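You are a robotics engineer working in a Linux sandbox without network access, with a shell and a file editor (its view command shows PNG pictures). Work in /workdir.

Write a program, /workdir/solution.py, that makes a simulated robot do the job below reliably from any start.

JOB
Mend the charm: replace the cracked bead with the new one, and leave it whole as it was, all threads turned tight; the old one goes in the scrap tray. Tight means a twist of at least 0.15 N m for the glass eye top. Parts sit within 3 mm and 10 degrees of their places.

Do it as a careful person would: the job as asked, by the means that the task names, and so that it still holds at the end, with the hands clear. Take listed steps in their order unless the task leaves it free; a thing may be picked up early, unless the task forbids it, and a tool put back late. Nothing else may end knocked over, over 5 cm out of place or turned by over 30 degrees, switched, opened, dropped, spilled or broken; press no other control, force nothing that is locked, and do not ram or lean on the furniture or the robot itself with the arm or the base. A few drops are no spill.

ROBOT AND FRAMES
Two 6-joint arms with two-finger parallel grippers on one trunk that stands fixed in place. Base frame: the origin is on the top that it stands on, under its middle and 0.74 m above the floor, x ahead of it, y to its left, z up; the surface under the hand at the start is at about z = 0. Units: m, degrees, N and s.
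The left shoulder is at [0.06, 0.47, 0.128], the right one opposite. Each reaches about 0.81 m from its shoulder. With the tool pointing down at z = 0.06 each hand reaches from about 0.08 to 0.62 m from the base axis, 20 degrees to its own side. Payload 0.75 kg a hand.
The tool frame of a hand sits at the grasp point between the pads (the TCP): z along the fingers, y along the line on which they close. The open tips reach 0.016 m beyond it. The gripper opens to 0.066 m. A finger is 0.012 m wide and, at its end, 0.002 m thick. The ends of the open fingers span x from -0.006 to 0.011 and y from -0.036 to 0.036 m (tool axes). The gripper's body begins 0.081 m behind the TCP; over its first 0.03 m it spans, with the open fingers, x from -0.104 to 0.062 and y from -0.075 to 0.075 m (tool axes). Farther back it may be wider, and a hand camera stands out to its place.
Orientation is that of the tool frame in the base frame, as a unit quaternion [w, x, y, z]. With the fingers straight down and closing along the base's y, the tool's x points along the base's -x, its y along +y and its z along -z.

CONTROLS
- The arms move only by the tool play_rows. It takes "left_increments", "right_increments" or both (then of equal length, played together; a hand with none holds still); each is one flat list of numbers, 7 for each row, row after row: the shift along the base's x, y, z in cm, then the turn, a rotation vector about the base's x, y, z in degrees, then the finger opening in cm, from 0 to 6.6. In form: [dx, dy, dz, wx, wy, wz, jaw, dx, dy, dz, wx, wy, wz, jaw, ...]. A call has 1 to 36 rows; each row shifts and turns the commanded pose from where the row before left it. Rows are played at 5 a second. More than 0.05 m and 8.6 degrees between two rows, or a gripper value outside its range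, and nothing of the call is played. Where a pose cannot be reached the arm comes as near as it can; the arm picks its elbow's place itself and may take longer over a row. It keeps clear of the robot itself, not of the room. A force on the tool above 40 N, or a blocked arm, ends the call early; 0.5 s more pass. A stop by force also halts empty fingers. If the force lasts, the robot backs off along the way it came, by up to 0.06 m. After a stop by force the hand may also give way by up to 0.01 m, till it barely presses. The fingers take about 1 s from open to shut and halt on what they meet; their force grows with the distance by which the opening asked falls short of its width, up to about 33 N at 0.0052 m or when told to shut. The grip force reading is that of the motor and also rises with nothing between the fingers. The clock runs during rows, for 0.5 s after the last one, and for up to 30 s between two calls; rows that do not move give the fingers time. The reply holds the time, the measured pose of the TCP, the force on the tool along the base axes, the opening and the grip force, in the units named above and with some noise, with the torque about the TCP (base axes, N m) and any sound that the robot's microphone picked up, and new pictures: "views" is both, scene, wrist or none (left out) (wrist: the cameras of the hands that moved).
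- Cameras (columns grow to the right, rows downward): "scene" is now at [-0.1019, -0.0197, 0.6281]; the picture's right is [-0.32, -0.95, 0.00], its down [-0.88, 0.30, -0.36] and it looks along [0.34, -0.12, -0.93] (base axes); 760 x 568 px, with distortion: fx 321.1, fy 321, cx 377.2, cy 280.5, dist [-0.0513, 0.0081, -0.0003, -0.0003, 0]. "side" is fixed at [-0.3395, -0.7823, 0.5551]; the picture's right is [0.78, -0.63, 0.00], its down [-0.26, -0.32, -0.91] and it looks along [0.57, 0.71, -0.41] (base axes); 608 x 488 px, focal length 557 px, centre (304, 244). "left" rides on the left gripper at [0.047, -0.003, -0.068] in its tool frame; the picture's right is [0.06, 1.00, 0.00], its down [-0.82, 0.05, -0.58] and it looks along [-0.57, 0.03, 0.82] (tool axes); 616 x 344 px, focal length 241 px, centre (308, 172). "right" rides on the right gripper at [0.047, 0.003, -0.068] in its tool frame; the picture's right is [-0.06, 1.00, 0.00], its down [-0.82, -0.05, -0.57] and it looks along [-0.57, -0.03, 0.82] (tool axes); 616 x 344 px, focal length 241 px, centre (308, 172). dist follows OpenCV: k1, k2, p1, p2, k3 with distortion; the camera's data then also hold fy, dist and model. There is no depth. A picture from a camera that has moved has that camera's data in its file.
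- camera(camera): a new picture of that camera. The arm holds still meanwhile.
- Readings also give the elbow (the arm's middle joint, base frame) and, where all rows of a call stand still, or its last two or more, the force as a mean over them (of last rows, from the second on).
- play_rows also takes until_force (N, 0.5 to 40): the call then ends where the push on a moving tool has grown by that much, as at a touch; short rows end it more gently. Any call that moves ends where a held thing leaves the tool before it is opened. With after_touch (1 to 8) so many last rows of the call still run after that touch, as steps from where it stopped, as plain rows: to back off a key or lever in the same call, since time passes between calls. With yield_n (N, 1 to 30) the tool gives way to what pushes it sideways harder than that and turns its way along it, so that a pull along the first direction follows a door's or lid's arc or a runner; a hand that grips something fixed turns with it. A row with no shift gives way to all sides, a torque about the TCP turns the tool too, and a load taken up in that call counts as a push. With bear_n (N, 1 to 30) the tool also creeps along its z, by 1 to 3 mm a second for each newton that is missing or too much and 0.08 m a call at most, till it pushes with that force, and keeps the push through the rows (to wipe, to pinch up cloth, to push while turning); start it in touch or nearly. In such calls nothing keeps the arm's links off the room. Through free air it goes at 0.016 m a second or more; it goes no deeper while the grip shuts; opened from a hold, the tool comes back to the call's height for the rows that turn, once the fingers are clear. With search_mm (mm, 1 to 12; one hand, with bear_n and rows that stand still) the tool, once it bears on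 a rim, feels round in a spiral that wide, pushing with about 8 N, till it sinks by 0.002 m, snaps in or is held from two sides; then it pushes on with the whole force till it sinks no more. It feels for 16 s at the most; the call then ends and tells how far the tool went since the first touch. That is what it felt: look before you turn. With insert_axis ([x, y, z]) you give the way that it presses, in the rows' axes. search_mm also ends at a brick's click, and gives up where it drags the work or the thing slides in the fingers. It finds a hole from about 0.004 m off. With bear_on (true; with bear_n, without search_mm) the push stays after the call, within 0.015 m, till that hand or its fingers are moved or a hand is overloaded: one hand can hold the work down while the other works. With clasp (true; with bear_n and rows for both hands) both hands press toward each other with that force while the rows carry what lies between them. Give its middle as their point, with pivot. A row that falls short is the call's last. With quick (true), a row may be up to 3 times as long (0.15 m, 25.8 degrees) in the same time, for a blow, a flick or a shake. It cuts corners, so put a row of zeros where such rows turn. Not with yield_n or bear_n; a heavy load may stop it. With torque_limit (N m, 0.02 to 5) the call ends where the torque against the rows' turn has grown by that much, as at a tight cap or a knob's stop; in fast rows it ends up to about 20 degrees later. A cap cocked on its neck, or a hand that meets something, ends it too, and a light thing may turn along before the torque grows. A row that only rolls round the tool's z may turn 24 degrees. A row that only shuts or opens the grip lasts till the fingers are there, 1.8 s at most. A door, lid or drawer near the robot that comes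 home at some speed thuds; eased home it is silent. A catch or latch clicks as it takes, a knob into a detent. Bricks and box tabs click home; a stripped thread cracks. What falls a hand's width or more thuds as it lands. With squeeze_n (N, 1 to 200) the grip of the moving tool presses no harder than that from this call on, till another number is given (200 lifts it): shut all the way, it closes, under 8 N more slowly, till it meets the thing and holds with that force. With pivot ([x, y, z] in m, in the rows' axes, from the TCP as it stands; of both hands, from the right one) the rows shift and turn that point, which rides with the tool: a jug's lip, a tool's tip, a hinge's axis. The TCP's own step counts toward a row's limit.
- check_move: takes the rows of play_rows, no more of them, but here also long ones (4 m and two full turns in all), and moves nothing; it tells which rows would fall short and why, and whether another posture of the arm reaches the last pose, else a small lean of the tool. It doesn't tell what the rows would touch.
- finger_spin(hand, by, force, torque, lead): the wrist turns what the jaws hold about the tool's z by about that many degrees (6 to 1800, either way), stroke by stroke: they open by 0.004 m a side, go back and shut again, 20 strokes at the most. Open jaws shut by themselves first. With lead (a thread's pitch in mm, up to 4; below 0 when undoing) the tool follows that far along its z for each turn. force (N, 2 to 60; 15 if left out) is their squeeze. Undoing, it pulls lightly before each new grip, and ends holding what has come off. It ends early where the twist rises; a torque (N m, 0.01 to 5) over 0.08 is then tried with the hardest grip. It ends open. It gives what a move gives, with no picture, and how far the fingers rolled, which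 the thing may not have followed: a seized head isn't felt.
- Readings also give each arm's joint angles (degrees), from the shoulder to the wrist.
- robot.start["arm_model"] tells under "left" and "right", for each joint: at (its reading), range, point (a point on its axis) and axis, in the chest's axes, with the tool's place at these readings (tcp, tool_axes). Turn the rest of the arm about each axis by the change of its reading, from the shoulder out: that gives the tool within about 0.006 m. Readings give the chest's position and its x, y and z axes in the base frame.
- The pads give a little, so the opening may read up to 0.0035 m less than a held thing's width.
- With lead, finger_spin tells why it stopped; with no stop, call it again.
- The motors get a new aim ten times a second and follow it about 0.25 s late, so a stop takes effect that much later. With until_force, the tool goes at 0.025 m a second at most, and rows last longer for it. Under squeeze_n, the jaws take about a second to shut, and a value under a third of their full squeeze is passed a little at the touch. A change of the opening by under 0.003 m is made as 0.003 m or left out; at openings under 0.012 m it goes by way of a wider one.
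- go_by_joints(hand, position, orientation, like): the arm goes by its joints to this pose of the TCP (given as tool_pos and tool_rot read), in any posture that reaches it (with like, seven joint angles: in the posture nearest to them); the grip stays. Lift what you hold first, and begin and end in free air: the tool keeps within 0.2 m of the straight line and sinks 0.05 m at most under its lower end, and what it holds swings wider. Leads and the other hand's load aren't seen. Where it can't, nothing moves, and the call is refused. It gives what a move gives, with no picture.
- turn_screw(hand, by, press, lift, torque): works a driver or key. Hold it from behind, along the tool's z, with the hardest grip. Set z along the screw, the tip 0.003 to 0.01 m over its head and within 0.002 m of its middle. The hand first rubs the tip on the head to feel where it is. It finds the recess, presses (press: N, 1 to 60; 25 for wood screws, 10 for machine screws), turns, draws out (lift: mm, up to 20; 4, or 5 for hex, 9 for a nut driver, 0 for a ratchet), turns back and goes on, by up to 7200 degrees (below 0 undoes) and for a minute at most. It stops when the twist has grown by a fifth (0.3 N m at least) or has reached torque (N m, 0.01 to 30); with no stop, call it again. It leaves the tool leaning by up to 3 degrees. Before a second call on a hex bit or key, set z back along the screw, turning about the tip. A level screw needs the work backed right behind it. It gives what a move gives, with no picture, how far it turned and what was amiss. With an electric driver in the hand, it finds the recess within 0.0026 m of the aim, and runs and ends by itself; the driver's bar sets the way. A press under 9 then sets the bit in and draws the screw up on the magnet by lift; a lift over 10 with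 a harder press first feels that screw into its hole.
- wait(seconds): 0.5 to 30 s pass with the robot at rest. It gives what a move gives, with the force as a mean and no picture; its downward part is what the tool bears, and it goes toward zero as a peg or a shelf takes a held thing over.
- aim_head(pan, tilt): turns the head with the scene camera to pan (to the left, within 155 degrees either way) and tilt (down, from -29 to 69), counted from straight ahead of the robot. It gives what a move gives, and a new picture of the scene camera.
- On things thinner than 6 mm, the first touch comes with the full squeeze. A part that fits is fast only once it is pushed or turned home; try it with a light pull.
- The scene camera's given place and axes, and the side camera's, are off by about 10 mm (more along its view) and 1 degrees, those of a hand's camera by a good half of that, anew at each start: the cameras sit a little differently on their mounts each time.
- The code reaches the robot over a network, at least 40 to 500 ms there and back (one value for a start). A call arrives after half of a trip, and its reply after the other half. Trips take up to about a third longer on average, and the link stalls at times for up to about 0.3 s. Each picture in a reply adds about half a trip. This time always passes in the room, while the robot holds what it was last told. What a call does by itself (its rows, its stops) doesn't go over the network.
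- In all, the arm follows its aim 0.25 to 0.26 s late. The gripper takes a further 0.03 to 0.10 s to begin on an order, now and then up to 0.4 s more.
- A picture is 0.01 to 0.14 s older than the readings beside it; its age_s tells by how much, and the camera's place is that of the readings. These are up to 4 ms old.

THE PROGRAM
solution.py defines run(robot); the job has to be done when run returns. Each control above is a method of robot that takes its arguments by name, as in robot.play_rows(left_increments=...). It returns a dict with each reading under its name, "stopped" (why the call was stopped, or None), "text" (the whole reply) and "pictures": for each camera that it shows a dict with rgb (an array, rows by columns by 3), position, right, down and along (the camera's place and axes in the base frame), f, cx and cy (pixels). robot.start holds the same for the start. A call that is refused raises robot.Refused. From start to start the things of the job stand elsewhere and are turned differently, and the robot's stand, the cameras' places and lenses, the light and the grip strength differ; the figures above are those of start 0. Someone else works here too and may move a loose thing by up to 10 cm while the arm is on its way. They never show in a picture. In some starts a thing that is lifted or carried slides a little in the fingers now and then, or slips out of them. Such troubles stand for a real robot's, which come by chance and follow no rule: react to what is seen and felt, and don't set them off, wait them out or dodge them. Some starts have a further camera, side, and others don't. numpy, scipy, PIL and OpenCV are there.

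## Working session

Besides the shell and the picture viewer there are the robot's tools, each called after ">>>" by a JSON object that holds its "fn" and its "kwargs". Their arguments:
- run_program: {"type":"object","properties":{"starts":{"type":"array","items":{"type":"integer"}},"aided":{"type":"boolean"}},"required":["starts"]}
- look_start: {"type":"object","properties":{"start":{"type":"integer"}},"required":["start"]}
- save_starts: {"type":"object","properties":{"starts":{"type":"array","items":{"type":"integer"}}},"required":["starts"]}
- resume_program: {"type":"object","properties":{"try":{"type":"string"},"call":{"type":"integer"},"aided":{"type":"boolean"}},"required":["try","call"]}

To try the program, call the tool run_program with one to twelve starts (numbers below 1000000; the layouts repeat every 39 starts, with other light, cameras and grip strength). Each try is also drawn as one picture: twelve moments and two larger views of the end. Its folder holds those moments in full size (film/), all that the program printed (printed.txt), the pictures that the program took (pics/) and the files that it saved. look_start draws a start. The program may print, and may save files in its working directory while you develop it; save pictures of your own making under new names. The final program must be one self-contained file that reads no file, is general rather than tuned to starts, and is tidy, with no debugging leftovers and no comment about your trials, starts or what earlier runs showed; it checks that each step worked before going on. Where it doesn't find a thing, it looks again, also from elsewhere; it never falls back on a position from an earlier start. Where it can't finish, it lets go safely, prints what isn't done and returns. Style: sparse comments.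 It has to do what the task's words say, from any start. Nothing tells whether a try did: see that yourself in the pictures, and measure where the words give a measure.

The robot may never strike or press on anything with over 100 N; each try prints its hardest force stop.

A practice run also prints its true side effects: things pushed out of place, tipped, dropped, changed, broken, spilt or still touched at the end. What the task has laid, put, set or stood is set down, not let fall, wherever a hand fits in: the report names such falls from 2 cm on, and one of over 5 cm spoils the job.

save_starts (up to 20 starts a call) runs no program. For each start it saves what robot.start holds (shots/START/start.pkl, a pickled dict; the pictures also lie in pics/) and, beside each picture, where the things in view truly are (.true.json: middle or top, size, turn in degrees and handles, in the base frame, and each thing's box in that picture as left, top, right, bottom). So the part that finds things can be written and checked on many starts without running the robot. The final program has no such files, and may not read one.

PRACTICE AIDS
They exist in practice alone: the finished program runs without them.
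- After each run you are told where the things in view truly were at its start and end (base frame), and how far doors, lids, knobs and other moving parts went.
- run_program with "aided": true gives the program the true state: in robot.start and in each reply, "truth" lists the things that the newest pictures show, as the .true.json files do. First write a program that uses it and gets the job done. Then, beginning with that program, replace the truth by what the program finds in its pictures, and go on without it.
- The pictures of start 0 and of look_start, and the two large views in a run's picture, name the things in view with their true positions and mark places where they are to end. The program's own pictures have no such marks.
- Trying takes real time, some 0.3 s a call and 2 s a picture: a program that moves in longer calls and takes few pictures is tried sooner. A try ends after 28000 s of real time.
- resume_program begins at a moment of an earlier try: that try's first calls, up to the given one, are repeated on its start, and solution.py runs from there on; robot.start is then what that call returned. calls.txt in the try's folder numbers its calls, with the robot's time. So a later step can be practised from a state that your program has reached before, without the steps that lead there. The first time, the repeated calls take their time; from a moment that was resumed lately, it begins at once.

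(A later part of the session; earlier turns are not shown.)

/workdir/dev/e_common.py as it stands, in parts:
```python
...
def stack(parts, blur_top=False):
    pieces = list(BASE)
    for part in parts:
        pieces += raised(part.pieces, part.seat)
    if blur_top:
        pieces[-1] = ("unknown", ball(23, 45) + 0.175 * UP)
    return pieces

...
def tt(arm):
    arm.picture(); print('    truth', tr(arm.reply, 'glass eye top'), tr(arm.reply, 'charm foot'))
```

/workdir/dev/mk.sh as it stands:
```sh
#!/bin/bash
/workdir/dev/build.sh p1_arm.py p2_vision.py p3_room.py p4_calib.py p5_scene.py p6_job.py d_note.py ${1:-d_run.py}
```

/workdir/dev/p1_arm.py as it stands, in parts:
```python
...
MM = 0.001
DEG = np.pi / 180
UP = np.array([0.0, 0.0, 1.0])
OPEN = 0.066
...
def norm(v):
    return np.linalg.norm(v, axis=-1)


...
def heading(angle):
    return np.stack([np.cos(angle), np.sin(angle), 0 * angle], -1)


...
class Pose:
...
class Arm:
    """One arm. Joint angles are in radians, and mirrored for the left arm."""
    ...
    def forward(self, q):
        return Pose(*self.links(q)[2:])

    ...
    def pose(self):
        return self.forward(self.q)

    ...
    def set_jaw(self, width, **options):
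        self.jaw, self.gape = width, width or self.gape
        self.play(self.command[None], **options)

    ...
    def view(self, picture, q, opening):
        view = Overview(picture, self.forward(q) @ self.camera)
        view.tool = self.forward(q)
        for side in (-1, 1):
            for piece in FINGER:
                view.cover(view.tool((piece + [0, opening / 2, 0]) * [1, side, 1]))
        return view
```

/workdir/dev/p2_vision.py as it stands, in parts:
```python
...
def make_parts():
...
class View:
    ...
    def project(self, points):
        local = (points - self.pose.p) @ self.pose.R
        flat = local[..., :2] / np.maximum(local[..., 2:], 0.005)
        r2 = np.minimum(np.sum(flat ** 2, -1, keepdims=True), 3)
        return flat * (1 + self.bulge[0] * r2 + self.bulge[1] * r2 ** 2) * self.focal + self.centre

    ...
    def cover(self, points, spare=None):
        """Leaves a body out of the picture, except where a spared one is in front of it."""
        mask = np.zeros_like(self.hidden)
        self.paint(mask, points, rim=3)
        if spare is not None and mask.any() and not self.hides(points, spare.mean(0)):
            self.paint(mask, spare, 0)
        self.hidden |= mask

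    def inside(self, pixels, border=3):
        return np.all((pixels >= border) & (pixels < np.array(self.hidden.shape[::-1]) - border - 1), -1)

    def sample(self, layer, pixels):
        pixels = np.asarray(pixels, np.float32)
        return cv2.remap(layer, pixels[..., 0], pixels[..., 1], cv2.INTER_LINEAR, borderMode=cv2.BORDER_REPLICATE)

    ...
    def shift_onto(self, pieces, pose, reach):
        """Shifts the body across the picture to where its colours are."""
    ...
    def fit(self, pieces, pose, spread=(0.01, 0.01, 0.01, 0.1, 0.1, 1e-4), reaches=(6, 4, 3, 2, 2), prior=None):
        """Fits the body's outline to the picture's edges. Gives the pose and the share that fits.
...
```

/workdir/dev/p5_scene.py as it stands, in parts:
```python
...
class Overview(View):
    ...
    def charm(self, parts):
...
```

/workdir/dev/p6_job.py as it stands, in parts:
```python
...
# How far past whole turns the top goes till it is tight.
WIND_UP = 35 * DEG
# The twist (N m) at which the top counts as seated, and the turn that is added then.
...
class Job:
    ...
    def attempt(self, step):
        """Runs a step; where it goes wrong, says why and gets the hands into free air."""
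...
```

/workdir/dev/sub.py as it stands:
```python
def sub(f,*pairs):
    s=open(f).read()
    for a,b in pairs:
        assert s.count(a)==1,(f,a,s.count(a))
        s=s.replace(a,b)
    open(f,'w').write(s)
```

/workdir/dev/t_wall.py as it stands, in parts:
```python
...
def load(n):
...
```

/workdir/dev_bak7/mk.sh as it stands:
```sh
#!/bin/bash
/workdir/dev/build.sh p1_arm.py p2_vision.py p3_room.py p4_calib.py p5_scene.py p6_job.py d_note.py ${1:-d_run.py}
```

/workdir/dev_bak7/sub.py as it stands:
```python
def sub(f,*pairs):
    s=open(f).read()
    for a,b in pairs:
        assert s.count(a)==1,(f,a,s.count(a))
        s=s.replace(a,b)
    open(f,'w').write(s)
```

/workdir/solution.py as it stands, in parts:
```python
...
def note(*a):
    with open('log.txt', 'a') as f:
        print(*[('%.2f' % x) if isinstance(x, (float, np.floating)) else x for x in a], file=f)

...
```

```bash
cd /workdir; grep -v "^   \(spot\|arrive\)\|turned\|  top\|  charm" runs/040_start156/log.txt | cut -c1-190 | head -70
```

```text
== call 464 clock 575.20 [('crac', 'tray'), ('glas', 'table')]
find glass eye top [array([ 86.6, 107.6,  14. ])]
== call 467 clock 582.20 [('crac', 'tray'), ('glas', 'table')]
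  see glass eye top 19 1.16 [ 94.8 113.7   6.9] [-0.   1.  -0.1] 93.93 ([0.099, 0.109, 0.008], 179.0, 94)
tray [148.8 183.8   0. ] 110.55 1.00
grasp glass eye top left 9.16 20.18
  see glass eye top 3 1.23 [ 95.6 111.6   8.3] [ 0.   1.  -0.1] 93.06 ([0.099, 0.109, 0.008], 179.0, 94)
  see glass eye top 3 1.18 [ 95.9 111.2   8.4] [ 0.   1.  -0.1] 93.14 ([0.099, 0.109, 0.008], 179.0, 94)
grip glass eye top 42.30 [0.7 0.8 8. ]
  held glass eye top [ 2.7  0.  14. ] [ 38.4 -40.6] 0.95 42.30
== call 480 clock 604.40 [('crac', 'tray'), ('glas', 'hand')]
park glass eye top left [ 44.  122.3  21.4] 20.54 9.39
  held glass eye top [ 2.7  0.  14. ] [ 38.6 -40.4] 0.95 42.30
set down glass eye top False 0.54 [0.2 2.3 5.3]
  see glass eye top 3 1.28 [ 46.6 118.7   7.8] [-0.8  0.6 -0.1] 93.03 ([0.055, 0.118, 0.008], -130.0, 94)
== call 523 clock 710.90 [('crac', 'tray'), ('glas', 'table')]
  see glass eye top 17 1.03 [ 46.8 118.    2.6] [-0.8  0.6 -0.1] 96.03 ([0.055, 0.118, 0.008], -130.0, 94)
grasp glass eye top left 3.41 49.20
  see glass eye top 3 1.22 [ 46.6 118.4   8.4] [-0.8  0.6 -0.1] 93.91 ([0.055, 0.118, 0.008], -130.0, 94)
  see glass eye top 3 1.01 [ 46.7 117.6   8.5] [-0.8  0.6 -0.1] 94.66 ([0.055, 0.118, 0.008], -130.0, 94)
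grip glass eye top 42.80 [0.5 2.4 5.3]
  held glass eye top [-1.6  0.1  9.9] [-41.3   2.7] 0.63 42.80
== call 538 clock 735.50 [('crac', 'tray'), ('glas', 'hand')]
park glass eye top left [ 40.4 126.9  42.7] 46.30 0.22
  held glass eye top [-1.7  0.1 10.1] [-40.7   2.5] 0.88 42.80
set down glass eye top False 1.89 [0.  1.6 5.5]
  see glass eye top 3 1.31 [ 46.5 118.8  38.9] [-0.  0.  1.] 0.74 ([0.049, 0.125, 0.03], 35.0, 0)
== call 551 clock 754.10 [('crac', 'tray'), ('glas', 'table')]
  see glass eye top 3 1.17 [ 45.5 121.   36.9] [-0. -0.  1.] 0.51 ([0.049, 0.125, 0.03], 35.0, 0)
grasp glass eye top left 1.37 10.01
  see glass eye top 3 1.47 [ 45.8 120.2  37.2] [ 0. -0.  1.] 0.57 ([0.049, 0.125, 0.03], 35.0, 0)
  see glass eye top 3 1.43 [ 46.2 119.8  38.1] [-0. -0.  1.] 0.35 ([0.049, 0.125, 0.03], 35.0, 0)
grip glass eye top 42.70 [0.6 4.1 0.2]
  held glass eye top [0.9 0.  7. ] [-10.2  -0.1] 0.97 42.70
== call 565 clock 774.50 [('crac', 'tray'), ('glas', 'hand')]
  held glass eye top [ 0.9 -0.   7. ] [-10.3  -0.2] 0.99 42.70
  held glass eye top [ 0.8 -0.   7. ] [-10.3  -0.1] 0.98 42.70
  miss [ 0.8 -0.1  1.1] TRUE rel [  0.    1.  181.5] tilt 1.0 yaw -54 | foot z 0.5 tilt 0.0 yaw -82
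  held glass eye top [ 0.9 -0.   7. ] [-10.3  -0.2] 0.99 42.70
  miss [-0.7 -0.2 -0.9] TRUE rel [  2.    1.  183.5] tilt 0.0 yaw -54 | foot z 0.5 tilt 0.0 yaw -82
  held glass eye top [ 0.9 -0.   7. ] [-10.3  -0.2] 0.98 42.70
  miss [ 0.4  0.2 -0.1] TRUE rel [  1.    1.  183.5] tilt 1.0 yaw -54 | foot z 0.5 tilt 0.0 yaw -82
lowered [-1.  -0.8 -5.4] [ 1.2 -2.3 11. ]
placed -53.53 -88.72 68.49 TRUE rel [  0.    0.  171.5] tilt 0.0 yaw -54 | foot z 0.5 tilt 0.0 yaw -82
== call 585 clock 797.80 [('crac', 'tray')]
   !! call 685 play_rows stopped in row 31 (left hand): the torque grew by the amount asked; the commanded pose is now the measured one []
stop stopped in row 31 (left hand): the torque grew by the amount asked; the commanded pose is now the me [-81.3  18.7  74.    2.5  86.5  94.4]
seat 0.03 [-78.7 -86.3]
== call 692 clock 966.20 [('crac', 'tray')]
tray [151.2 185.    0. ] 107.97 0.99
  see cracked bead 3 1.36 [150.4 184.6  19.3] [-0.  0.  1.] 1.48 ([0.153, 0.188, 0.019], 138.0, 0)
```

```bash
cd /workdir/dev; grep -n " 710\.\| 711\." ../runs/040_start156/calls.txt; python3 - <<'E'
from sub import sub
sub('p6_job.py',('WIND_UP = 35 * DEG','WIND_UP = 37 * DEG'))
E
cat > x_len.py <<'E'
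old=Job.grasps
def only(self,part,pose):
    R,c=old(self,part,pose); return R,c+20*(np.abs(R[:,:,1]@pose.axis)<0.9)
Job.grasps=only
job.attempt(job.advance)
Job.grasps=old
E
echo '{"troubles":4,"steps":3,"state":"/workdir/runs/040_start156/state_523.pkl","exec":"/workdir/dev/x_len.py"}' > conf.json; ./mk.sh
```

```text
605:605 710.1 s play_rows
606:606 710.9 s play_rows
607:607 711.9 s play_rows
```

>>> {"fn": "resume_program", "kwargs": {"try": "040_start156", "call": 606, "aided": true}}

```text
start 156: the program ran to its end; ended at 860 s after 85 calls; force stops 0; side effects: none; picture: runs/041_start156/film.png
truly, at the start (base frame, m): charm foot middle [0.137, 0.022, 0.074], turned -89.0 degrees; amethyst bead middle [0.137, 0.022, 0.044], turned -89.0 degrees; brass spacer middle [0.137, 0.022, 0.065], turned -89.0 degrees; new bead middle [0.026, -0.31, 0.027], turned 138.0 degrees; white spacer middle [0.137, 0.022, 0.106], turned -89.0 degrees; carnelian bead middle [0.137, 0.022, 0.125], turned -89.0 degrees; glass eye top middle [0.137, 0.022, 0.167], turned -89.0 degrees; cracked bead middle [0.137, 0.022, 0.085], turned -89.0 degrees; scrap tray top [0.156, 0.185, 0.004], turned -75.0 degrees; scrap tray middle [0.156, 0.185, 0.013], turned -75.0 degrees; sealed bead pot middle [0.45, -0.54, 0.039], turned -90.0 degrees; sealed bead pot middle [0.47, -0.45, 0.039], turned -90.0 degrees; leaflet middle [0.344, -0.014, 0.133], turned -90.0 degrees; sealed bead pot middle [0.46, 0.45, 0.039], turned -90.0 degrees
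truly, at the end (base frame, m): charm foot middle [0.137, 0.029, 0.074], turned -82.0 degrees; amethyst bead middle [0.137, 0.029, 0.044], turned -82.0 degrees; brass spacer middle [0.137, 0.029, 0.065], turned -82.0 degrees; new bead middle [0.138, 0.029, 0.086], turned 123.0 degrees; white spacer middle [0.138, 0.029, 0.106], turned -100.0 degrees; carnelian bead middle [0.137, 0.029, 0.125], turned -86.0 degrees; glass eye top middle [0.047, 0.126, 0.03], turned 32.0 degrees; cracked bead middle [0.153, 0.188, 0.019], turned 138.0 degrees; scrap tray top [0.159, 0.187, 0.004], turned -73.0 degrees; scrap tray middle [0.159, 0.187, 0.013], turned -73.0 degrees; sealed bead pot middle [0.45, -0.54, 0.039], turned -90.0 degrees; sealed bead pot middle [0.47, -0.45, 0.039], turned -90.0 degrees; leaflet middle [0.344, -0.014, 0.133], turned -90.0 degrees; bead peg board middle [0.067, -0.22, 0.011], turned -86.0 degrees
Trouble: 7.62 is not a number from 0 to 6.6.
Trouble: 7.62 is not a number from 0 to 6.6.
Trouble: 7.62 is not a number from 0 to 6.6.
END checked False troubles 1 clock 859.5 calls 605
```

```bash
cd /workdir; grep -v "^   \(spot\|arrive\)\|turned\|  top\|  charm" runs/041_start156/log.txt | cut -c1-190 | head -50
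```

```text
  see glass eye top 11 0.99 [ 46.8 117.9   2.6] [-0.8  0.6 -0.1] 95.24 ([0.055, 0.118, 0.008], -130.0, 94)
grasp glass eye top left 9.87 30.41
  see glass eye top 2 1.30 [ 45.8 117.5   8.6] [-0.8  0.6 -0.1] 93.20 ([0.055, 0.118, 0.008], -130.0, 94)
  see glass eye top 3 1.30 [ 45.9 117.1   8.7] [-0.8  0.6 -0.1] 93.38 ([0.055, 0.118, 0.008], -130.0, 94)
grip glass eye top 58.20 [ 0.2 -2.1  0.7]
  held glass eye top [ 4.1 -7.9 15.8] [ -1.5 -57.3] 0.89 58.20
== call 538 clock 731.40 [('crac', 'tray'), ('glas', 'hand')]
park glass eye top left [  6.4 154.3  23.8] 30.35 9.50
  held glass eye top [ 4.1 -7.9 15.7] [ -1.4 -57.3] 0.90 58.20
set down glass eye top False 1.29 [-0.4  2.   4.9]
TROUBLE 7.62 is not a number from 0 to 6.6 at call 578 Traceback (most recent call last):
  File "solution.py", line 1940, in attempt
    action()
    ~~~~~~^^
  File "solution.py", line 1874, in advance
    self.park(arm)
    ~~~~~~~~~^^^^^
  File "solution.py", line 1479, in park
    self.set_down(arm, goal.p[2], "table")
    ~~~~~~~~~~~~~^^^^^^^^^^^^^^^^^^^^^^^^^
  File "solution.py", line 1442, in set_down
    arm.set_jaw(arm.opening + (0.008 if where == "tray" else 0.018))
    ~~~~~~~~~~~^^^^^^^^^^^^^^^^^^^^^^^^^^^^^^^^^^^^^^^^^^^^^^^^^^^^^
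  File "solution.py", line 337, in set_jaw
    self.play(self.command[None], **options)
    ~~~~~~~~~^^^^^^^^^^^^^^^^^^^^^^^^^^^^^^^
  File "solution.py", line 210, in play
    self.take(self.robot.play_rows(**self.rows(part), **options))
              ~~~~~~~~~~~~~~~~~~~~^^^^^^^^^^^^^^^^^^^^^^^^^^^^^^
  File "solution.py", line 1983, in f
    out = v(**a)
           ~~~~~~~~~~~~^^
Refused: 7.62 is not a number from 0 to 6.6

TROUBLE 7.62 is not a number from 0 to 6.6 at call 578 Traceback (most recent call last):
  File "solution.py", line 1940, in attempt
    action()
    ~~~~~~^^
  File "solution.py", line 1913, in back_off
    arm.withdraw(max(clear - pose.p[2], 0) * UP if at_rod else -0.05 * pose.axis)
    ~~~~~~~~~~~~^^^^^^^^^^^^^^^^^^^^^^^^^^^^^^^^^^^^^^^^^^^^^^^^^^^^^^^^^^^^^^^^^
  File "solution.py", line 281, in withdraw
    self.follow(path[able])
    ~~~~~~~~~~~^^^^^^^^^^^^
  File "solution.py", line 258, in follow
    done = self.play(np.array(commands), **options)
```

```bash
cd /workdir/dev; python3 - <<'E'
from sub import sub
sub('p1_arm.py',('''        self.jaw, self.gape = width, width or self.gape
''','''        self.jaw = min(width, OPEN)
        self.gape = self.jaw or self.gape
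'''))
E
./mk.sh
```

```text
(no output)
```

>>> {"fn": "resume_program", "kwargs": {"try": "040_start156", "call": 606, "aided": true}}

```text
start 156: the program ran to its end; ended at 863 s after 86 calls; force stops 0; side effects: none; picture: runs/042_start156/film.png
truly, at the start (base frame, m): charm foot middle [0.137, 0.022, 0.074], turned -89.0 degrees; amethyst bead middle [0.137, 0.022, 0.044], turned -89.0 degrees; brass spacer middle [0.137, 0.022, 0.065], turned -89.0 degrees; new bead middle [0.026, -0.31, 0.027], turned 138.0 degrees; white spacer middle [0.137, 0.022, 0.106], turned -89.0 degrees; carnelian bead middle [0.137, 0.022, 0.125], turned -89.0 degrees; glass eye top middle [0.137, 0.022, 0.167], turned -89.0 degrees; cracked bead middle [0.137, 0.022, 0.085], turned -89.0 degrees; scrap tray top [0.156, 0.185, 0.004], turned -75.0 degrees; scrap tray middle [0.156, 0.185, 0.013], turned -75.0 degrees; sealed bead pot middle [0.45, -0.54, 0.039], turned -90.0 degrees; sealed bead pot middle [0.47, -0.45, 0.039], turned -90.0 degrees; leaflet middle [0.344, -0.014, 0.133], turned -90.0 degrees; sealed bead pot middle [0.46, 0.45, 0.039], turned -90.0 degrees
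truly, at the end (base frame, m): charm foot middle [0.137, 0.029, 0.074], turned -82.0 degrees; amethyst bead middle [0.137, 0.029, 0.044], turned -82.0 degrees; brass spacer middle [0.137, 0.029, 0.065], turned -82.0 degrees; new bead middle [0.138, 0.029, 0.086], turned 123.0 degrees; white spacer middle [0.138, 0.029, 0.106], turned -100.0 degrees; carnelian bead middle [0.137, 0.029, 0.125], turned -86.0 degrees; glass eye top middle [0.048, 0.129, 0.03], turned 10.0 degrees; cracked bead middle [0.153, 0.188, 0.019], turned 138.0 degrees; scrap tray top [0.159, 0.187, 0.004], turned -73.0 degrees; scrap tray middle [0.159, 0.187, 0.013], turned -73.0 degrees; sealed bead pot middle [0.45, -0.54, 0.039], turned -90.0 degrees; sealed bead pot middle [0.47, -0.45, 0.039], turned -90.0 degrees; leaflet middle [0.344, -0.014, 0.133], turned -90.0 degrees; bead peg board middle [0.067, -0.22, 0.011], turned -86.0 degrees
END checked False troubles 0 clock 863.2 calls 609
```

```bash
cd /workdir; grep -v "^  " runs/042_start156/log.txt | cut -c1-150 | head -30; cd dev; python3 final.py; cd ..; python3 -c "import solution; print('ok')"; grep -c "open(\|conf\|note(" solution.py
```

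```text
grasp glass eye top left 9.81 30.77
grip glass eye top 58.30 [-1.5  1.1  4.8]
== call 538 clock 731.80 [('crac', 'tray'), ('glas', 'hand')]
park glass eye top left [  6.1 155.3  22.6] 30.51 9.50
set down glass eye top False 1.24 [0.4 1.7 5.4]
== call 581 clock 818.90 [('crac', 'tray'), ('glas', 'table')]
grasp glass eye top left 3.32 49.00
grip glass eye top 42.70 [1.3 1.3 0.4]
== call 595 clock 841.50 [('crac', 'tray'), ('glas', 'hand')]
park glass eye top left [ 34.9 126.6  42.8] 45.21 0.10
set down glass eye top False 2.07 [-0.1  1.6  4.9]
[]
once: ['__call__', '__matmul__']
attrs never read: set()
undefined: {'trouble'}
1935 lines
ok
0
```

```bash
cd /workdir; cp solution.py solution_043.py; rm -rf dev_bak8; cp -r dev dev_bak8; ls runs | sed 's/.*start//' | sort -n | uniq | tr '\n' ' '
```

```text
0 1 2 4 5 6 8 9 10 13 15 17 20 21 22 24 25 29 31 32 34 35 38 39 40 42 43 44 45 47 56 72 73 74 75 124 126 128 129 130 131 133 135 136 140 143 144 145 147 154 155 156 157 159 160 161 162 164 166 
```

>>> {"fn": "run_program", "kwargs": {"starts": [163,168,170,171,172,174,175,177,179,180,185,195]}}

```text
start 163: the program ran to its end; ended at 885 s after 552 calls; force stops 0; side effects: none; picture: runs/043_start163/film.png
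truly, at the start (base frame, m): charm foot middle [0.176, -0.03, 0.074], turned -112.0 degrees; amethyst bead middle [0.176, -0.03, 0.044], turned -112.0 degrees; brass spacer middle [0.176, -0.03, 0.065], turned -112.0 degrees; new bead middle [0.022, -0.257, 0.015], turned -104.0 degrees; white spacer middle [0.176, -0.03, 0.106], turned -112.0 degrees; carnelian bead middle [0.176, -0.03, 0.125], turned -112.0 degrees; glass eye top middle [0.176, -0.03, 0.167], turned -112.0 degrees; cracked bead middle [0.176, -0.03, 0.085], turned -112.0 degrees; scrap tray top [0.142, 0.174, 0.004], turned -110.0 degrees; leaflet middle [0.397, -0.057, 0.133], turned -90.0 degrees; scrap tray middle [0.142, 0.174, 0.013], turned -110.0 degrees
truly, at the end (base frame, m): charm foot middle [0.173, -0.033, 0.074], turned -104.0 degrees; amethyst bead middle [0.173, -0.033, 0.044], turned -104.0 degrees; brass spacer middle [0.173, -0.033, 0.065], turned -104.0 degrees; new bead middle [0.173, -0.033, 0.085], turned -160.0 degrees; white spacer middle [0.173, -0.033, 0.106], turned -111.0 degrees; carnelian bead middle [0.173, -0.033, 0.125], turned -111.0 degrees; glass eye top middle [0.173, -0.033, 0.167], turned -107.0 degrees; cracked bead middle [0.137, 0.179, 0.019], turned -72.0 degrees; scrap tray top [0.142, 0.174, 0.004], turned -110.0 degrees; sealed bead pot middle [0.41, 0.45, 0.039], turned -90.0 degrees; sealed bead pot middle [0.4, -0.54, 0.039], turned -90.0 degrees; sealed bead pot middle [0.42, -0.45, 0.039], turned -90.0 degrees; sealed bead pot middle [0.41, -0.79, 0.039], turned -90.0 degrees
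Trouble: something is in the way at the new bead.
The charm is mended, and the cracked bead lies in the scrap tray.

start 168: the program ran to its end; ended at 790 s after 546 calls; force stops 0; side effects: none; picture: runs/043_start168/film.png
truly, at the start (base frame, m): charm foot middle [0.199, 0.032, 0.074], turned -62.0 degrees; amethyst bead middle [0.199, 0.032, 0.044], turned -62.0 degrees; brass spacer middle [0.199, 0.032, 0.065], turned -62.0 degrees; new bead middle [-0.016, -0.302, 0.015], turned -126.0 degrees; white spacer middle [0.199, 0.032, 0.106], turned -62.0 degrees; carnelian bead middle [0.199, 0.032, 0.125], turned -62.0 degrees; glass eye top middle [0.199, 0.032, 0.167], turned -62.0 degrees; cracked bead middle [0.199, 0.032, 0.085], turned -62.0 degrees; scrap tray top [0.064, 0.166, 0.004], turned -88.0 degrees; sealed bead pot middle [0.45, -0.49, 0.039], turned -90.0 degrees; sealed bead pot middle [0.47, -0.4, 0.039], turned -90.0 degrees; scrap tray middle [0.064, 0.166, 0.013], turned -88.0 degrees; leaflet middle [0.386, -0.08, 0.133], turned -92.0 degrees; sealed bead pot middle [0.46, -0.74, 0.039], turned -90.0 degrees; sealed bead pot middle [0.46, 0.5, 0.039], turned -90.0 degrees
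truly, at the end (base frame, m): charm foot middle [0.199, 0.036, 0.074], turned -55.0 degrees; amethyst bead middle [0.199, 0.035, 0.043], turned -55.0 degrees; brass spacer middle [0.199, 0.035, 0.065], turned -56.0 degrees; new bead middle [0.199, 0.036, 0.085], turned -123.0 degrees; white spacer middle [0.199, 0.036, 0.106], turned -48.0 degrees; carnelian bead middle [0.2, 0.036, 0.125], turned -53.0 degrees; glass eye top middle [0.199, 0.036, 0.167], turned -65.0 degrees; cracked bead middle [0.065, 0.171, 0.019], turned -14.0 degrees; scrap tray top [0.064, 0.166, 0.004], turned -88.0 degrees; sealed bead pot middle [0.45, -0.49, 0.039], turned -90.0 degrees; sealed bead pot middle [0.46, 0.5, 0.039], turned -90.0 degrees; sealed bead pot middle [0.47, -0.4, 0.039], turned -90.0 degrees; sealed bead pot middle [0.46, -0.74, 0.039], turned -90.0 degrees
Trouble: the white spacer has moved.
The charm is mended, and the cracked bead lies in the scrap tray.

start 170: the program ran to its end; ended at 750 s after 535 calls; force stops 0; side effects: none; picture: runs/043_start170/film.png
truly, at the start (base frame, m): charm foot middle [0.138, -0.033, 0.074], turned -140.0 degrees; amethyst bead middle [0.138, -0.033, 0.044], turned -140.0 degrees; brass spacer middle [0.138, -0.033, 0.065], turned -140.0 degrees; new bead middle [0.074, -0.269, 0.027], turned -145.0 degrees; white spacer middle [0.138, -0.033, 0.106], turned -140.0 degrees; carnelian bead middle [0.138, -0.033, 0.125], turned -140.0 degrees; glass eye top middle [0.138, -0.033, 0.167], turned -140.0 degrees; cracked bead middle [0.138, -0.033, 0.085], turned -140.0 degrees; scrap tray top [0.138, 0.127, 0.004], turned -126.0 degrees; leaflet middle [0.422, 0.067, 0.133], turned -100.0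 degrees; scrap tray middle [0.138, 0.127, 0.013], turned -126.0 degrees; bead peg board middle [0.142, -0.225, 0.011], turned -129.0 degrees
truly, at the end (base frame, m): charm foot middle [0.141, -0.038, 0.074], turned -141.0 degrees; amethyst bead middle [0.141, -0.038, 0.044], turned -141.0 degrees; brass spacer middle [0.142, -0.038, 0.065], turned -141.0 degrees; new bead middle [0.142, -0.039, 0.085], turned -161.0 degrees; white spacer middle [0.141, -0.038, 0.106], turned -141.0 degrees; carnelian bead middle [0.141, -0.038, 0.125], turned -145.0 degrees; glass eye top middle [0.141, -0.038, 0.167], turned -139.0 degrees; cracked bead middle [0.14, 0.127, 0.019], turned -125.0 degrees; scrap tray top [0.138, 0.127, 0.004], turned -126.0 degrees; sealed bead pot middle [0.51, 0.45, 0.039], turned -90.0 degrees; sealed bead pot middle [0.5, -0.54, 0.039], turned -90.0 degrees; sealed bead pot middle [0.52, -0.45, 0.039], turned -90.0 degrees; bead peg board middle [0.142, -0.225, 0.011], turned -129.0 degrees
The charm is mended, and the cracked bead lies in the scrap tray.

start 171: the program ran to its end; ended at 897 s after 568 calls; force stops 0; side effects: none; picture: runs/043_start171/film.png
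truly, at the start (base frame, m): charm foot middle [0.296, 0.08, 0.074], turned -87.0 degrees; amethyst bead middle [0.296, 0.08, 0.044], turned -87.0 degrees; brass spacer middle [0.296, 0.08, 0.065], turned -87.0 degrees; new bead middle [0.137, -0.17, 0.027], turned -105.0 degrees; white spacer middle [0.296, 0.08, 0.106], turned -87.0 degrees; carnelian bead middle [0.296, 0.08, 0.125], turned -87.0 degrees; glass eye top middle [0.296, 0.08, 0.167], turned -87.0 degrees; cracked bead middle [0.296, 0.08, 0.085], turned -87.0 degrees; scrap tray top [0.161, 0.065, 0.004], turned -65.0 degrees; sealed bead pot middle [0.51, 0.4, 0.039], turned -90.0 degrees; sealed bead pot middle [0.52, -0.5, 0.039], turned -90.0 degrees; sealed bead pot middle [0.5, -0.59, 0.039], turned -90.0 degrees; bead peg board middle [0.142, -0.241, 0.011], turned -86.0 degrees
truly, at the end (base frame, m): charm foot middle [0.293, 0.085, 0.074], turned -88.0 degrees; amethyst bead middle [0.293, 0.085, 0.044], turned -87.0 degrees; brass spacer middle [0.293, 0.085, 0.065], turned -88.0 degrees; new bead middle [0.293, 0.085, 0.085], turned -56.0 degrees; white spacer middle [0.293, 0.085, 0.106], turned -87.0 degrees; carnelian bead middle [0.293, 0.085, 0.125], turned -98.0 degrees; glass eye top middle [0.293, 0.085, 0.167], turned -87.0 degrees; cracked bead middle [0.155, 0.064, 0.019], turned -145.0 degrees; scrap tray top [0.161, 0.065, 0.004], turned -65.0 degrees; sealed bead pot middle [0.52, -0.5, 0.039], turned -90.0 degrees; sealed bead pot middle [0.51, 0.4, 0.039], turned -90.0 degrees; sealed bead pot middle [0.5, -0.59, 0.039], turned -90.0 degrees; bead peg board middle [0.142, -0.241, 0.011], turned -86.0 degrees
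The charm is mended, and the cracked bead lies in the scrap tray.

start 172: the program ran to its end; ended at 786 s after 529 calls; force stops 0; side effects: none; picture: runs/043_start172/film.png
truly, at the start (base frame, m): charm foot middle [0.227, 0.043, 0.074], turned -86.0 degrees; amethyst bead middle [0.227, 0.043, 0.044], turned -86.0 degrees; brass spacer middle [0.227, 0.043, 0.065], turned -86.0 degrees; new bead middle [0.155, -0.047, 0.015], turned -12.0 degrees; white spacer middle [0.227, 0.043, 0.106], turned -86.0 degrees; carnelian bead middle [0.227, 0.043, 0.125], turned -86.0 degrees; glass eye top middle [0.227, 0.043, 0.167], turned -86.0 degrees; cracked bead middle [0.227, 0.043, 0.085], turned -86.0 degrees; scrap tray top [0.09, 0.183, 0.004], turned -89.0 degrees; leaflet middle [0.425, 0.131, 0.133], turned -98.0 degrees; sealed bead pot middle [0.5, -0.49, 0.039], turned -90.0 degrees; scrap tray middle [0.09, 0.183, 0.013], turned -89.0 degrees; sealed bead pot middle [0.52, -0.4, 0.039], turned -90.0 degrees; sealed bead pot middle [0.51, -0.74, 0.039], turned -90.0 degrees
truly, at the end (base frame, m): charm foot middle [0.229, 0.044, 0.074], turned -76.0 degrees; amethyst bead middle [0.229, 0.044, 0.043], turned -76.0 degrees; brass spacer middle [0.229, 0.044, 0.065], turned -76.0 degrees; new bead middle [0.229, 0.044, 0.085], turned 18.0 degrees; white spacer middle [0.229, 0.044, 0.106], turned -66.0 degrees; carnelian bead middle [0.229, 0.044, 0.125], turned -78.0 degrees; glass eye top middle [0.229, 0.044, 0.167], turned -87.0 degrees; cracked bead middle [0.088, 0.186, 0.019], turned -37.0 degrees; scrap tray top [0.09, 0.183, 0.004], turned -89.0 degrees; sealed bead pot middle [0.5, -0.49, 0.039], turned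 -90.0 degrees; sealed bead pot middle [0.51, 0.5, 0.039], turned -90.0 degrees; sealed bead pot middle [0.52, -0.4, 0.039], turned -90.0 degrees; leaflet middle [0.425, 0.131, 0.133], turned -98.0 degrees
The charm is mended, and the cracked bead lies in the scrap tray.

start 174: the program ran to its end; ended at 894 s after 532 calls; force stops 0; side effects: none; picture: runs/043_start174/film.png
truly, at the start (base frame, m): charm foot middle [0.177, -0.034, 0.074], turned -16.0 degrees; amethyst bead middle [0.177, -0.034, 0.044], turned -16.0 degrees; brass spacer middle [0.177, -0.034, 0.065], turned -16.0 degrees; new bead middle [0.161, -0.181, 0.027], turned 14.0 degrees; white spacer middle [0.177, -0.034, 0.106], turned -16.0 degrees; carnelian bead middle [0.177, -0.034, 0.125], turned -16.0 degrees; glass eye top middle [0.177, -0.034, 0.167], turned -16.0 degrees; cracked bead middle [0.177, -0.034, 0.085], turned -16.0 degrees; scrap tray top [0.137, 0.159, 0.004], turned -87.0 degrees; leaflet middle [0.403, -0.105, 0.133], turned -82.0 degrees; scrap tray middle [0.137, 0.159, 0.013], turned -87.0 degrees; bead peg board middle [0.105, -0.254, 0.011], turned -87.0 degrees; sealed bead pot middle [0.46, 0.4, 0.039], turned -90.0 degrees
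truly, at the end (base frame, m): charm foot middle [0.176, -0.039, 0.074], turned -17.0 degrees; amethyst bead middle [0.176, -0.039, 0.043], turned -17.0 degrees; brass spacer middle [0.176, -0.039, 0.065], turned -17.0 degrees; new bead middle [0.176, -0.039, 0.085], turned 31.0 degrees; white spacer middle [0.176, -0.039, 0.106], turned -27.0 degrees; carnelian bead middle [0.176, -0.039, 0.125], turned -27.0 degrees; glass eye top middle [0.176, -0.039, 0.167], turned -22.0 degrees; cracked bead middle [0.14, 0.165, 0.019], turned 38.0 degrees; scrap tray top [0.137, 0.159, 0.004], turned -87.0 degrees; sealed bead pot middle [0.46, 0.4, 0.039], turned -90.0 degrees; sealed bead pot middle [0.47, -0.5, 0.039], turned -90.0 degrees; sealed bead pot middle [0.45, -0.59, 0.039], turned -90.0 degrees; bead peg board middle [0.105, -0.254, 0.011], turned -87.0 degrees
The charm is mended, and the cracked bead lies in the scrap tray.

start 175: the program ran to its end; ended at 844 s after 522 calls; force stops 0; side effects: none; picture: runs/043_start175/film.png
truly, at the start (base frame, m): charm foot middle [0.199, 0.061, 0.074], turned -90.0 degrees; amethyst bead middle [0.199, 0.061, 0.044], turned -90.0 degrees; brass spacer middle [0.199, 0.061, 0.065], turned -90.0 degrees; new bead middle [0.123, -0.034, 0.015], turned -41.0 degrees; white spacer middle [0.199, 0.061, 0.106], turned -90.0 degrees; carnelian bead middle [0.199, 0.061, 0.125], turned -90.0 degrees; glass eye top middle [0.199, 0.061, 0.167], turned -90.0 degrees; cracked bead middle [0.199, 0.061, 0.085], turned -90.0 degrees; scrap tray top [0.021, 0.167, 0.004], turned -70.0 degrees; sealed bead pot middle [0.45, -0.49, 0.039], turned -90.0 degrees; sealed bead pot middle [0.47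, -0.4, 0.039], turned -90.0 degrees; sealed bead pot middle [0.46, 0.5, 0.039], turned -90.0 degrees; sealed bead pot middle [0.46, -0.74, 0.039], turned -90.0 degrees; bead peg board middle [0.137, -0.2, 0.011], turned -105.0 degrees
truly, at the end (base frame, m): charm foot middle [0.195, 0.065, 0.074], turned -93.0 degrees; amethyst bead middle [0.195, 0.065, 0.044], turned -93.0 degrees; brass spacer middle [0.195, 0.064, 0.065], turned -93.0 degrees; new bead middle [0.196, 0.065, 0.085], turned -36.0 degrees; white spacer middle [0.196, 0.064, 0.106], turned -96.0 degrees; carnelian bead middle [0.196, 0.064, 0.125], turned -89.0 degrees; glass eye top middle [0.195, 0.065, 0.167], turned -90.0 degrees; cracked bead middle [0.026, 0.164, 0.019], turned -29.0 degrees; scrap tray top [0.021, 0.167, 0.004], turned -70.0 degrees; sealed bead pot middle [0.45, -0.49, 0.039], turned -90.0 degrees; sealed bead pot middle [0.46, 0.5, 0.039], turned -90.0 degrees; sealed bead pot middle [0.47, -0.4, 0.039], turned -90.0 degrees; sealed bead pot middle [0.46, -0.74, 0.039], turned -90.0 degrees; bead peg board middle [0.137, -0.2, 0.011], turned -105.0 degrees
The charm is mended, and the cracked bead lies in the scrap tray.

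start 177: the program ran to its end; ended at 964 s after 547 calls; force stops 0; side effects: none; picture: runs/043_start177/film.png
truly, at the start (base frame, m): charm foot middle [0.101, 0.123, 0.074], turned -95.0 degrees; amethyst bead middle [0.101, 0.123, 0.044], turned -95.0 degrees; brass spacer middle [0.101, 0.123, 0.065], turned -95.0 degrees; new bead middle [0.222, -0.257, 0.015], turned 119.0 degrees; white spacer middle [0.101, 0.123, 0.106], turned -95.0 degrees; carnelian bead middle [0.101, 0.123, 0.125], turned -95.0 degrees; glass eye top middle [0.101, 0.123, 0.167], turned -95.0 degrees; cracked bead middle [0.101, 0.123, 0.085], turned -95.0 degrees; scrap tray top [0.101, 0.258, 0.004], turned -104.0 degrees; sealed bead pot middle [0.5, -0.44, 0.039], turned -90.0 degrees; sealed bead pot middle [0.52, -0.35, 0.039], turned -90.0 degrees; scrap tray middle [0.101, 0.258, 0.013], turned -104.0 degrees; leaflet middle [0.428, 0.075, 0.133], turned -76.0 degrees; sealed bead pot middle [0.51, -0.69, 0.039], turned -90.0 degrees
truly, at the end (base frame, m): charm foot middle [0.098, 0.129, 0.074], turned -97.0 degrees; amethyst bead middle [0.098, 0.129, 0.044], turned -97.0 degrees; brass spacer middle [0.098, 0.129, 0.065], turned -97.0 degrees; new bead middle [0.098, 0.129, 0.085], turned -8.0 degrees; white spacer middle [0.098, 0.129, 0.106], turned -107.0 degrees; carnelian bead middle [0.098, 0.129, 0.125], turned -107.0 degrees; glass eye top middle [0.098, 0.129, 0.167], turned -91.0 degrees; cracked bead middle [0.098, 0.264, 0.019], turned -62.0 degrees; scrap tray top [0.101, 0.258, 0.004], turned -104.0 degrees; sealed bead pot middle [0.5, -0.44, 0.039], turned -90.0 degrees; sealed bead pot middle [0.51, 0.55, 0.039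], turned -90.0 degrees; sealed bead pot middle [0.52, -0.35, 0.039], turned -90.0 degrees; scrap tray middle [0.101, 0.258, 0.013], turned -104.0 degrees; sealed bead pot middle [0.51, -0.69, 0.039], turned -90.0 degrees
The charm is mended, and the cracked bead lies in the scrap tray.

start 179: the program ran to its end; ended at 758 s after 522 calls; force stops 0; side effects: none; picture: runs/043_start179/film.png
truly, at the start (base frame, m): charm foot middle [0.127, 0.012, 0.074], turned -63.0 degrees; amethyst bead middle [0.127, 0.012, 0.044], turned -63.0 degrees; brass spacer middle [0.127, 0.012, 0.065], turned -63.0 degrees; new bead middle [0.268, -0.232, 0.015], turned 5.0 degrees; white spacer middle [0.127, 0.012, 0.106], turned -63.0 degrees; carnelian bead middle [0.127, 0.012, 0.125], turned -63.0 degrees; glass eye top middle [0.127, 0.012, 0.167], turned -63.0 degrees; cracked bead middle [0.127, 0.012, 0.085], turned -63.0 degrees; scrap tray top [0.192, 0.189, 0.004], turned -55.0 degrees; leaflet middle [0.436, -0.023, 0.133], turned -91.0 degrees; scrap tray middle [0.192, 0.189, 0.013], turned -55.0 degrees; bead peg board middle [0.188, -0.228, 0.011], turned -85.0 degrees; sealed bead pot middle [0.51, 0.45, 0.039], turned -90.0 degrees
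truly, at the end (base frame, m): charm foot middle [0.127, 0.018, 0.074], turned -63.0 degrees; amethyst bead middle [0.127, 0.018, 0.043], turned -63.0 degrees; brass spacer middle [0.127, 0.018, 0.065], turned -63.0 degrees; new bead middle [0.126, 0.018, 0.085], turned -125.0 degrees; white spacer middle [0.126, 0.018, 0.106], turned -63.0 degrees; carnelian bead middle [0.127, 0.018, 0.125], turned -12.0 degrees; glass eye top middle [0.127, 0.018, 0.167], turned -63.0 degrees; cracked bead middle [0.191, 0.19, 0.019], turned -132.0 degrees; scrap tray top [0.192, 0.189, 0.004], turned -55.0 degrees; sealed bead pot middle [0.51, 0.45, 0.039], turned -90.0 degrees; sealed bead pot middle [0.5, -0.54, 0.039], turned -90.0 degrees; sealed bead pot middle [0.52, -0.45, 0.039], turned -90.0 degrees; bead peg board middle [0.188, -0.228, 0.011], turned -85.0 degrees; scrap tray middle [0.192, 0.189, 0.013], turned -55.0 degrees
Trouble: the carnelian bead has moved.
The charm is mended, and the cracked bead lies in the scrap tray.

start 180: the program ran to its end; ended at 900 s after 570 calls; force stops 0; side effects: none; picture: runs/043_start180/film.png
truly, at the start (base frame, m): charm foot middle [0.247, -0.202, 0.074], turned -86.0 degrees; amethyst bead middle [0.247, -0.202, 0.044], turned -86.0 degrees; brass spacer middle [0.247, -0.202, 0.065], turned -86.0 degrees; new bead middle [0.154, 0.049, 0.015], turned -95.0 degrees; white spacer middle [0.247, -0.202, 0.106], turned -86.0 degrees; carnelian bead middle [0.247, -0.202, 0.125], turned -86.0 degrees; glass eye top middle [0.247, -0.202, 0.167], turned -86.0 degrees; cracked bead middle [0.247, -0.202, 0.085], turned -86.0 degrees; scrap tray top [0.112, 0.243, 0.004], turned -81.0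 degrees; sealed bead pot middle [0.46, 0.5, 0.039], turned -90.0 degrees; sealed bead pot middle [0.47, -0.4, 0.039], turned -90.0 degrees; sealed bead pot middle [0.45, -0.49, 0.039], turned -90.0 degrees; leaflet middle [0.349, 0.11, 0.133], turned -105.0 degrees; bead peg board middle [0.03, -0.173, 0.011], turned -51.0 degrees
truly, at the end (base frame, m): charm foot middle [0.244, -0.205, 0.074], turned -88.0 degrees; amethyst bead middle [0.244, -0.205, 0.044], turned -88.0 degrees; brass spacer middle [0.244, -0.205, 0.065], turned -89.0 degrees; new bead middle [0.243, -0.205, 0.085], turned -167.0 degrees; white spacer middle [0.243, -0.205, 0.106], turned -89.0 degrees; carnelian bead middle [0.243, -0.205, 0.125], turned -89.0 degrees; glass eye top middle [0.244, -0.205, 0.167], turned -86.0 degrees; cracked bead middle [0.104, 0.246, 0.019], turned 176.0 degrees; scrap tray top [0.112, 0.243, 0.004], turned -81.0 degrees; sealed bead pot middle [0.46, 0.5, 0.039], turned -90.0 degrees; sealed bead pot middle [0.45, -0.49, 0.039], turned -90.0 degrees; sealed bead pot middle [0.47, -0.4, 0.039], turned -90.0 degrees; scrap tray middle [0.112, 0.243, 0.013], turned -81.0 degrees; sealed bead pot middle [0.46, -0.74, 0.039], turned -90.0 degrees; leaflet middle [0.349, 0.11, 0.133], turned -105.0 degrees
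The charm is mended, and the cracked bead lies in the scrap tray.

start 185: the program ran to its end; ended at 781 s after 585 calls; force stops 0; side effects: none; picture: runs/043_start185/film.png
truly, at the start (base frame, m): charm foot middle [0.257, -0.004, 0.074], turned -66.0 degrees; amethyst bead middle [0.257, -0.004, 0.044], turned -66.0 degrees; brass spacer middle [0.257, -0.004, 0.065], turned -66.0 degrees; new bead middle [0.237, -0.373, 0.015], turned 103.0 degrees; white spacer middle [0.257, -0.004, 0.106], turned -66.0 degrees; carnelian bead middle [0.257, -0.004, 0.125], turned -66.0 degrees; glass eye top middle [0.257, -0.004, 0.167], turned -66.0 degrees; cracked bead middle [0.257, -0.004, 0.085], turned -66.0 degrees; scrap tray top [0.088, 0.171, 0.004], turned -122.0 degrees; leaflet middle [0.447, -0.004, 0.133], turned -86.0 degrees; scrap tray middle [0.088, 0.171, 0.013], turned -122.0 degrees; bead peg board middle [0.114, -0.252, 0.011], turned -82.0 degrees
truly, at the end (base frame, m): charm foot middle [0.254, 0.004, 0.074], turned -65.0 degrees; amethyst bead middle [0.254, 0.004, 0.044], turned -66.0 degrees; brass spacer middle [0.254, 0.004, 0.065], turned -66.0 degrees; new bead middle [0.255, 0.005, 0.085], turned 143.0 degrees; white spacer middle [0.254, 0.005, 0.106], turned -63.0 degrees; carnelian bead middle [0.254, 0.005, 0.125], turned -64.0 degrees; glass eye top middle [0.254, 0.004, 0.167], turned -61.0 degrees; cracked bead middle [0.088, 0.174, 0.019], turned -54.0 degrees; scrap tray top [0.088, 0.171, 0.004], turned -122.0 degrees; sealed bead pot middle [0.51, 0.45, 0.039], turned -90.0 degrees; sealed bead pot middle [0.5, -0.54, 0.039], turned -90.0 degrees; sealed bead pot middle [0.52,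 -0.45, 0.039], turned -90.0 degrees; bead peg board middle [0.114, -0.252, 0.011], turned -82.0 degrees
The charm is mended, and the cracked bead lies in the scrap tray.

start 195: the program ran to its end; ended at 865 s after 549 calls; force stops 0; side effects: none; picture: runs/043_start195/film.png
truly, at the start (base frame, m): charm foot middle [0.137, 0.022, 0.074], turned -89.0 degrees; amethyst bead middle [0.137, 0.022, 0.044], turned -89.0 degrees; brass spacer middle [0.137, 0.022, 0.065], turned -89.0 degrees; new bead middle [0.026, -0.31, 0.027], turned 138.0 degrees; white spacer middle [0.137, 0.022, 0.106], turned -89.0 degrees; carnelian bead middle [0.137, 0.022, 0.125], turned -89.0 degrees; glass eye top middle [0.137, 0.022, 0.167], turned -89.0 degrees; cracked bead middle [0.137, 0.022, 0.085], turned -89.0 degrees; scrap tray top [0.156, 0.185, 0.004], turned -75.0 degrees; sealed bead pot middle [0.45, -0.54, 0.039], turned -90.0 degrees; sealed bead pot middle [0.47, -0.45, 0.039], turned -90.0 degrees; sealed bead pot middle [0.46, 0.45, 0.039], turned -90.0 degrees; scrap tray middle [0.156, 0.185, 0.013], turned -75.0 degrees; leaflet middle [0.344, -0.014, 0.133], turned -90.0 degrees
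truly, at the end (base frame, m): charm foot middle [0.138, 0.032, 0.074], turned -83.0 degrees; amethyst bead middle [0.138, 0.032, 0.044], turned -83.0 degrees; brass spacer middle [0.138, 0.032, 0.065], turned -83.0 degrees; new bead middle [0.138, 0.033, 0.085], turned 136.0 degrees; white spacer middle [0.138, 0.032, 0.106], turned -87.0 degrees; carnelian bead middle [0.138, 0.033, 0.125], turned -89.0 degrees; glass eye top middle [0.138, 0.032, 0.167], turned -85.0 degrees; cracked bead middle [0.153, 0.184, 0.019], turned -105.0 degrees; scrap tray top [0.156, 0.185, 0.004], turned -75.0 degrees; sealed bead pot middle [0.46, 0.45, 0.039], turned -90.0 degrees; sealed bead pot middle [0.45, -0.54, 0.039], turned -90.0 degrees; sealed bead pot middle [0.47, -0.45, 0.039], turned -90.0 degrees
The charm is mended, and the cracked bead lies in the scrap tray.
```

```bash
cd /workdir; cat > dev/t_foot.py <<'E'
import sys,glob,pickle,cv2; sys.path.insert(0,'/workdir')
from solution_043 import *
np.set_printoptions(suppress=True,precision=2,linewidth=200)
def looks(f):
    f=open(f,'rb')
    while True:
        try: yield pickle.load(f)
        except EOFError: return
def truth(l,n):
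    t=l['truth'] or []; t=t['things'] if isinstance(t,dict) else t
    return next((x for x in t if x['name']==n and 'centre' in x),None)
import types
start=types.SimpleNamespace(start=pickle.load(open('/workdir/shots/0/start.pkl','rb')))
parts=make_parts()
def grain(view,charm,rod):
    for _,points in stack(rod)[1:]: view.cover(charm(points))
    rings=charm.p+0.0185*UP+np.arange(21,36)[:,None,None]*MM*heading(np.arange(360)*DEG)
    pixels=view.project(rings)
    shade=np.log(cv2.GaussianBlur(view.image.mean(2),(0,0),1)+5)
    return np.where(view.inside(pixels)&(view.sample(view.hidden,pixels)==0),view.sample(shade,pixels),np.nan)
def match(a,b):
    s=[]
    for k in range(-25,26):
        x=np.roll(a,k,1); ok=np.isfinite(x+b)
        s.append(np.corrcoef(x[ok],b[ok])[0,1] if ok.sum()>500 else 0)
    return np.argmax(s)-25,max(s)
ims=[]
for f in sorted(glob.glob('/workdir/runs/0[23]*/looks.pkl')):
    L=[l for l in looks(f)]
    if len(L)<80: continue
    out=[]
    for l in L[10:]:
        t=truth(l,'charm foot'); tt=truth(l,'glass eye top')
        if not t or l['held'] or not tt or abs(tt['centre'][2]-0.167)>0.003: continue
        arm=Arm(start,l['side']); arm.camera=Pose(*l['cam']); tool=arm.forward(l['q'])
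        if norm(tool.p[:2]-t['centre'][:2])>0.08 or tool.p[2]<0.22: continue
        pic=dict(l['pic'],rgb=cv2.imdecode(l['pic']['rgb'],1)); v=arm.view(pic,l['q'],l['opening'])
        rod=parts[1:]; g=Pose(np.r_[t['centre'][:2],0]); g=v.shift_onto(stack(rod),g,60); g.p[2]=0
        c,sh=v.fit(stack(rod),g,(0.01,0.01,0.002,0.01,0.01,1e-4))
        if sh>0.6: out.append((l['n'],l['q'][5]/DEG,t['yaw'],grain(v,c,rod)))
    if len(out)<2 or out[-1][0]<300: continue
    a,b=out[0],out[-1]
    print(f.split('/')[-2],'rolls %.0f %.0f'%(a[1],b[1]),'true',b[2]-a[2],'est %d %.2f'%match(a[3],b[3]))
    for x in (a,b): ims.append(np.nan_to_num((x[3]-np.nanmean(x[3]))*130+128).clip(0,255))
    ims.append(np.full((3,360),255))
cv2.imwrite('/tmp/m.png',cv2.resize(np.vstack(ims[:30]).astype(np.uint8),None,fx=2,fy=2))
E
python3 dev/t_foot.py
```

```text
Traceback (most recent call last):
  File "/workdir/dev/t_foot.py", line 46, in <module>
    cv2.imwrite('/tmp/m.png',cv2.resize(np.vstack(ims[:30]).astype(np.uint8),None,fx=2,fy=2))
                                        ~~~~~~~~~^^^^^^^^^^
ValueError: need at least one array to concatenate
```

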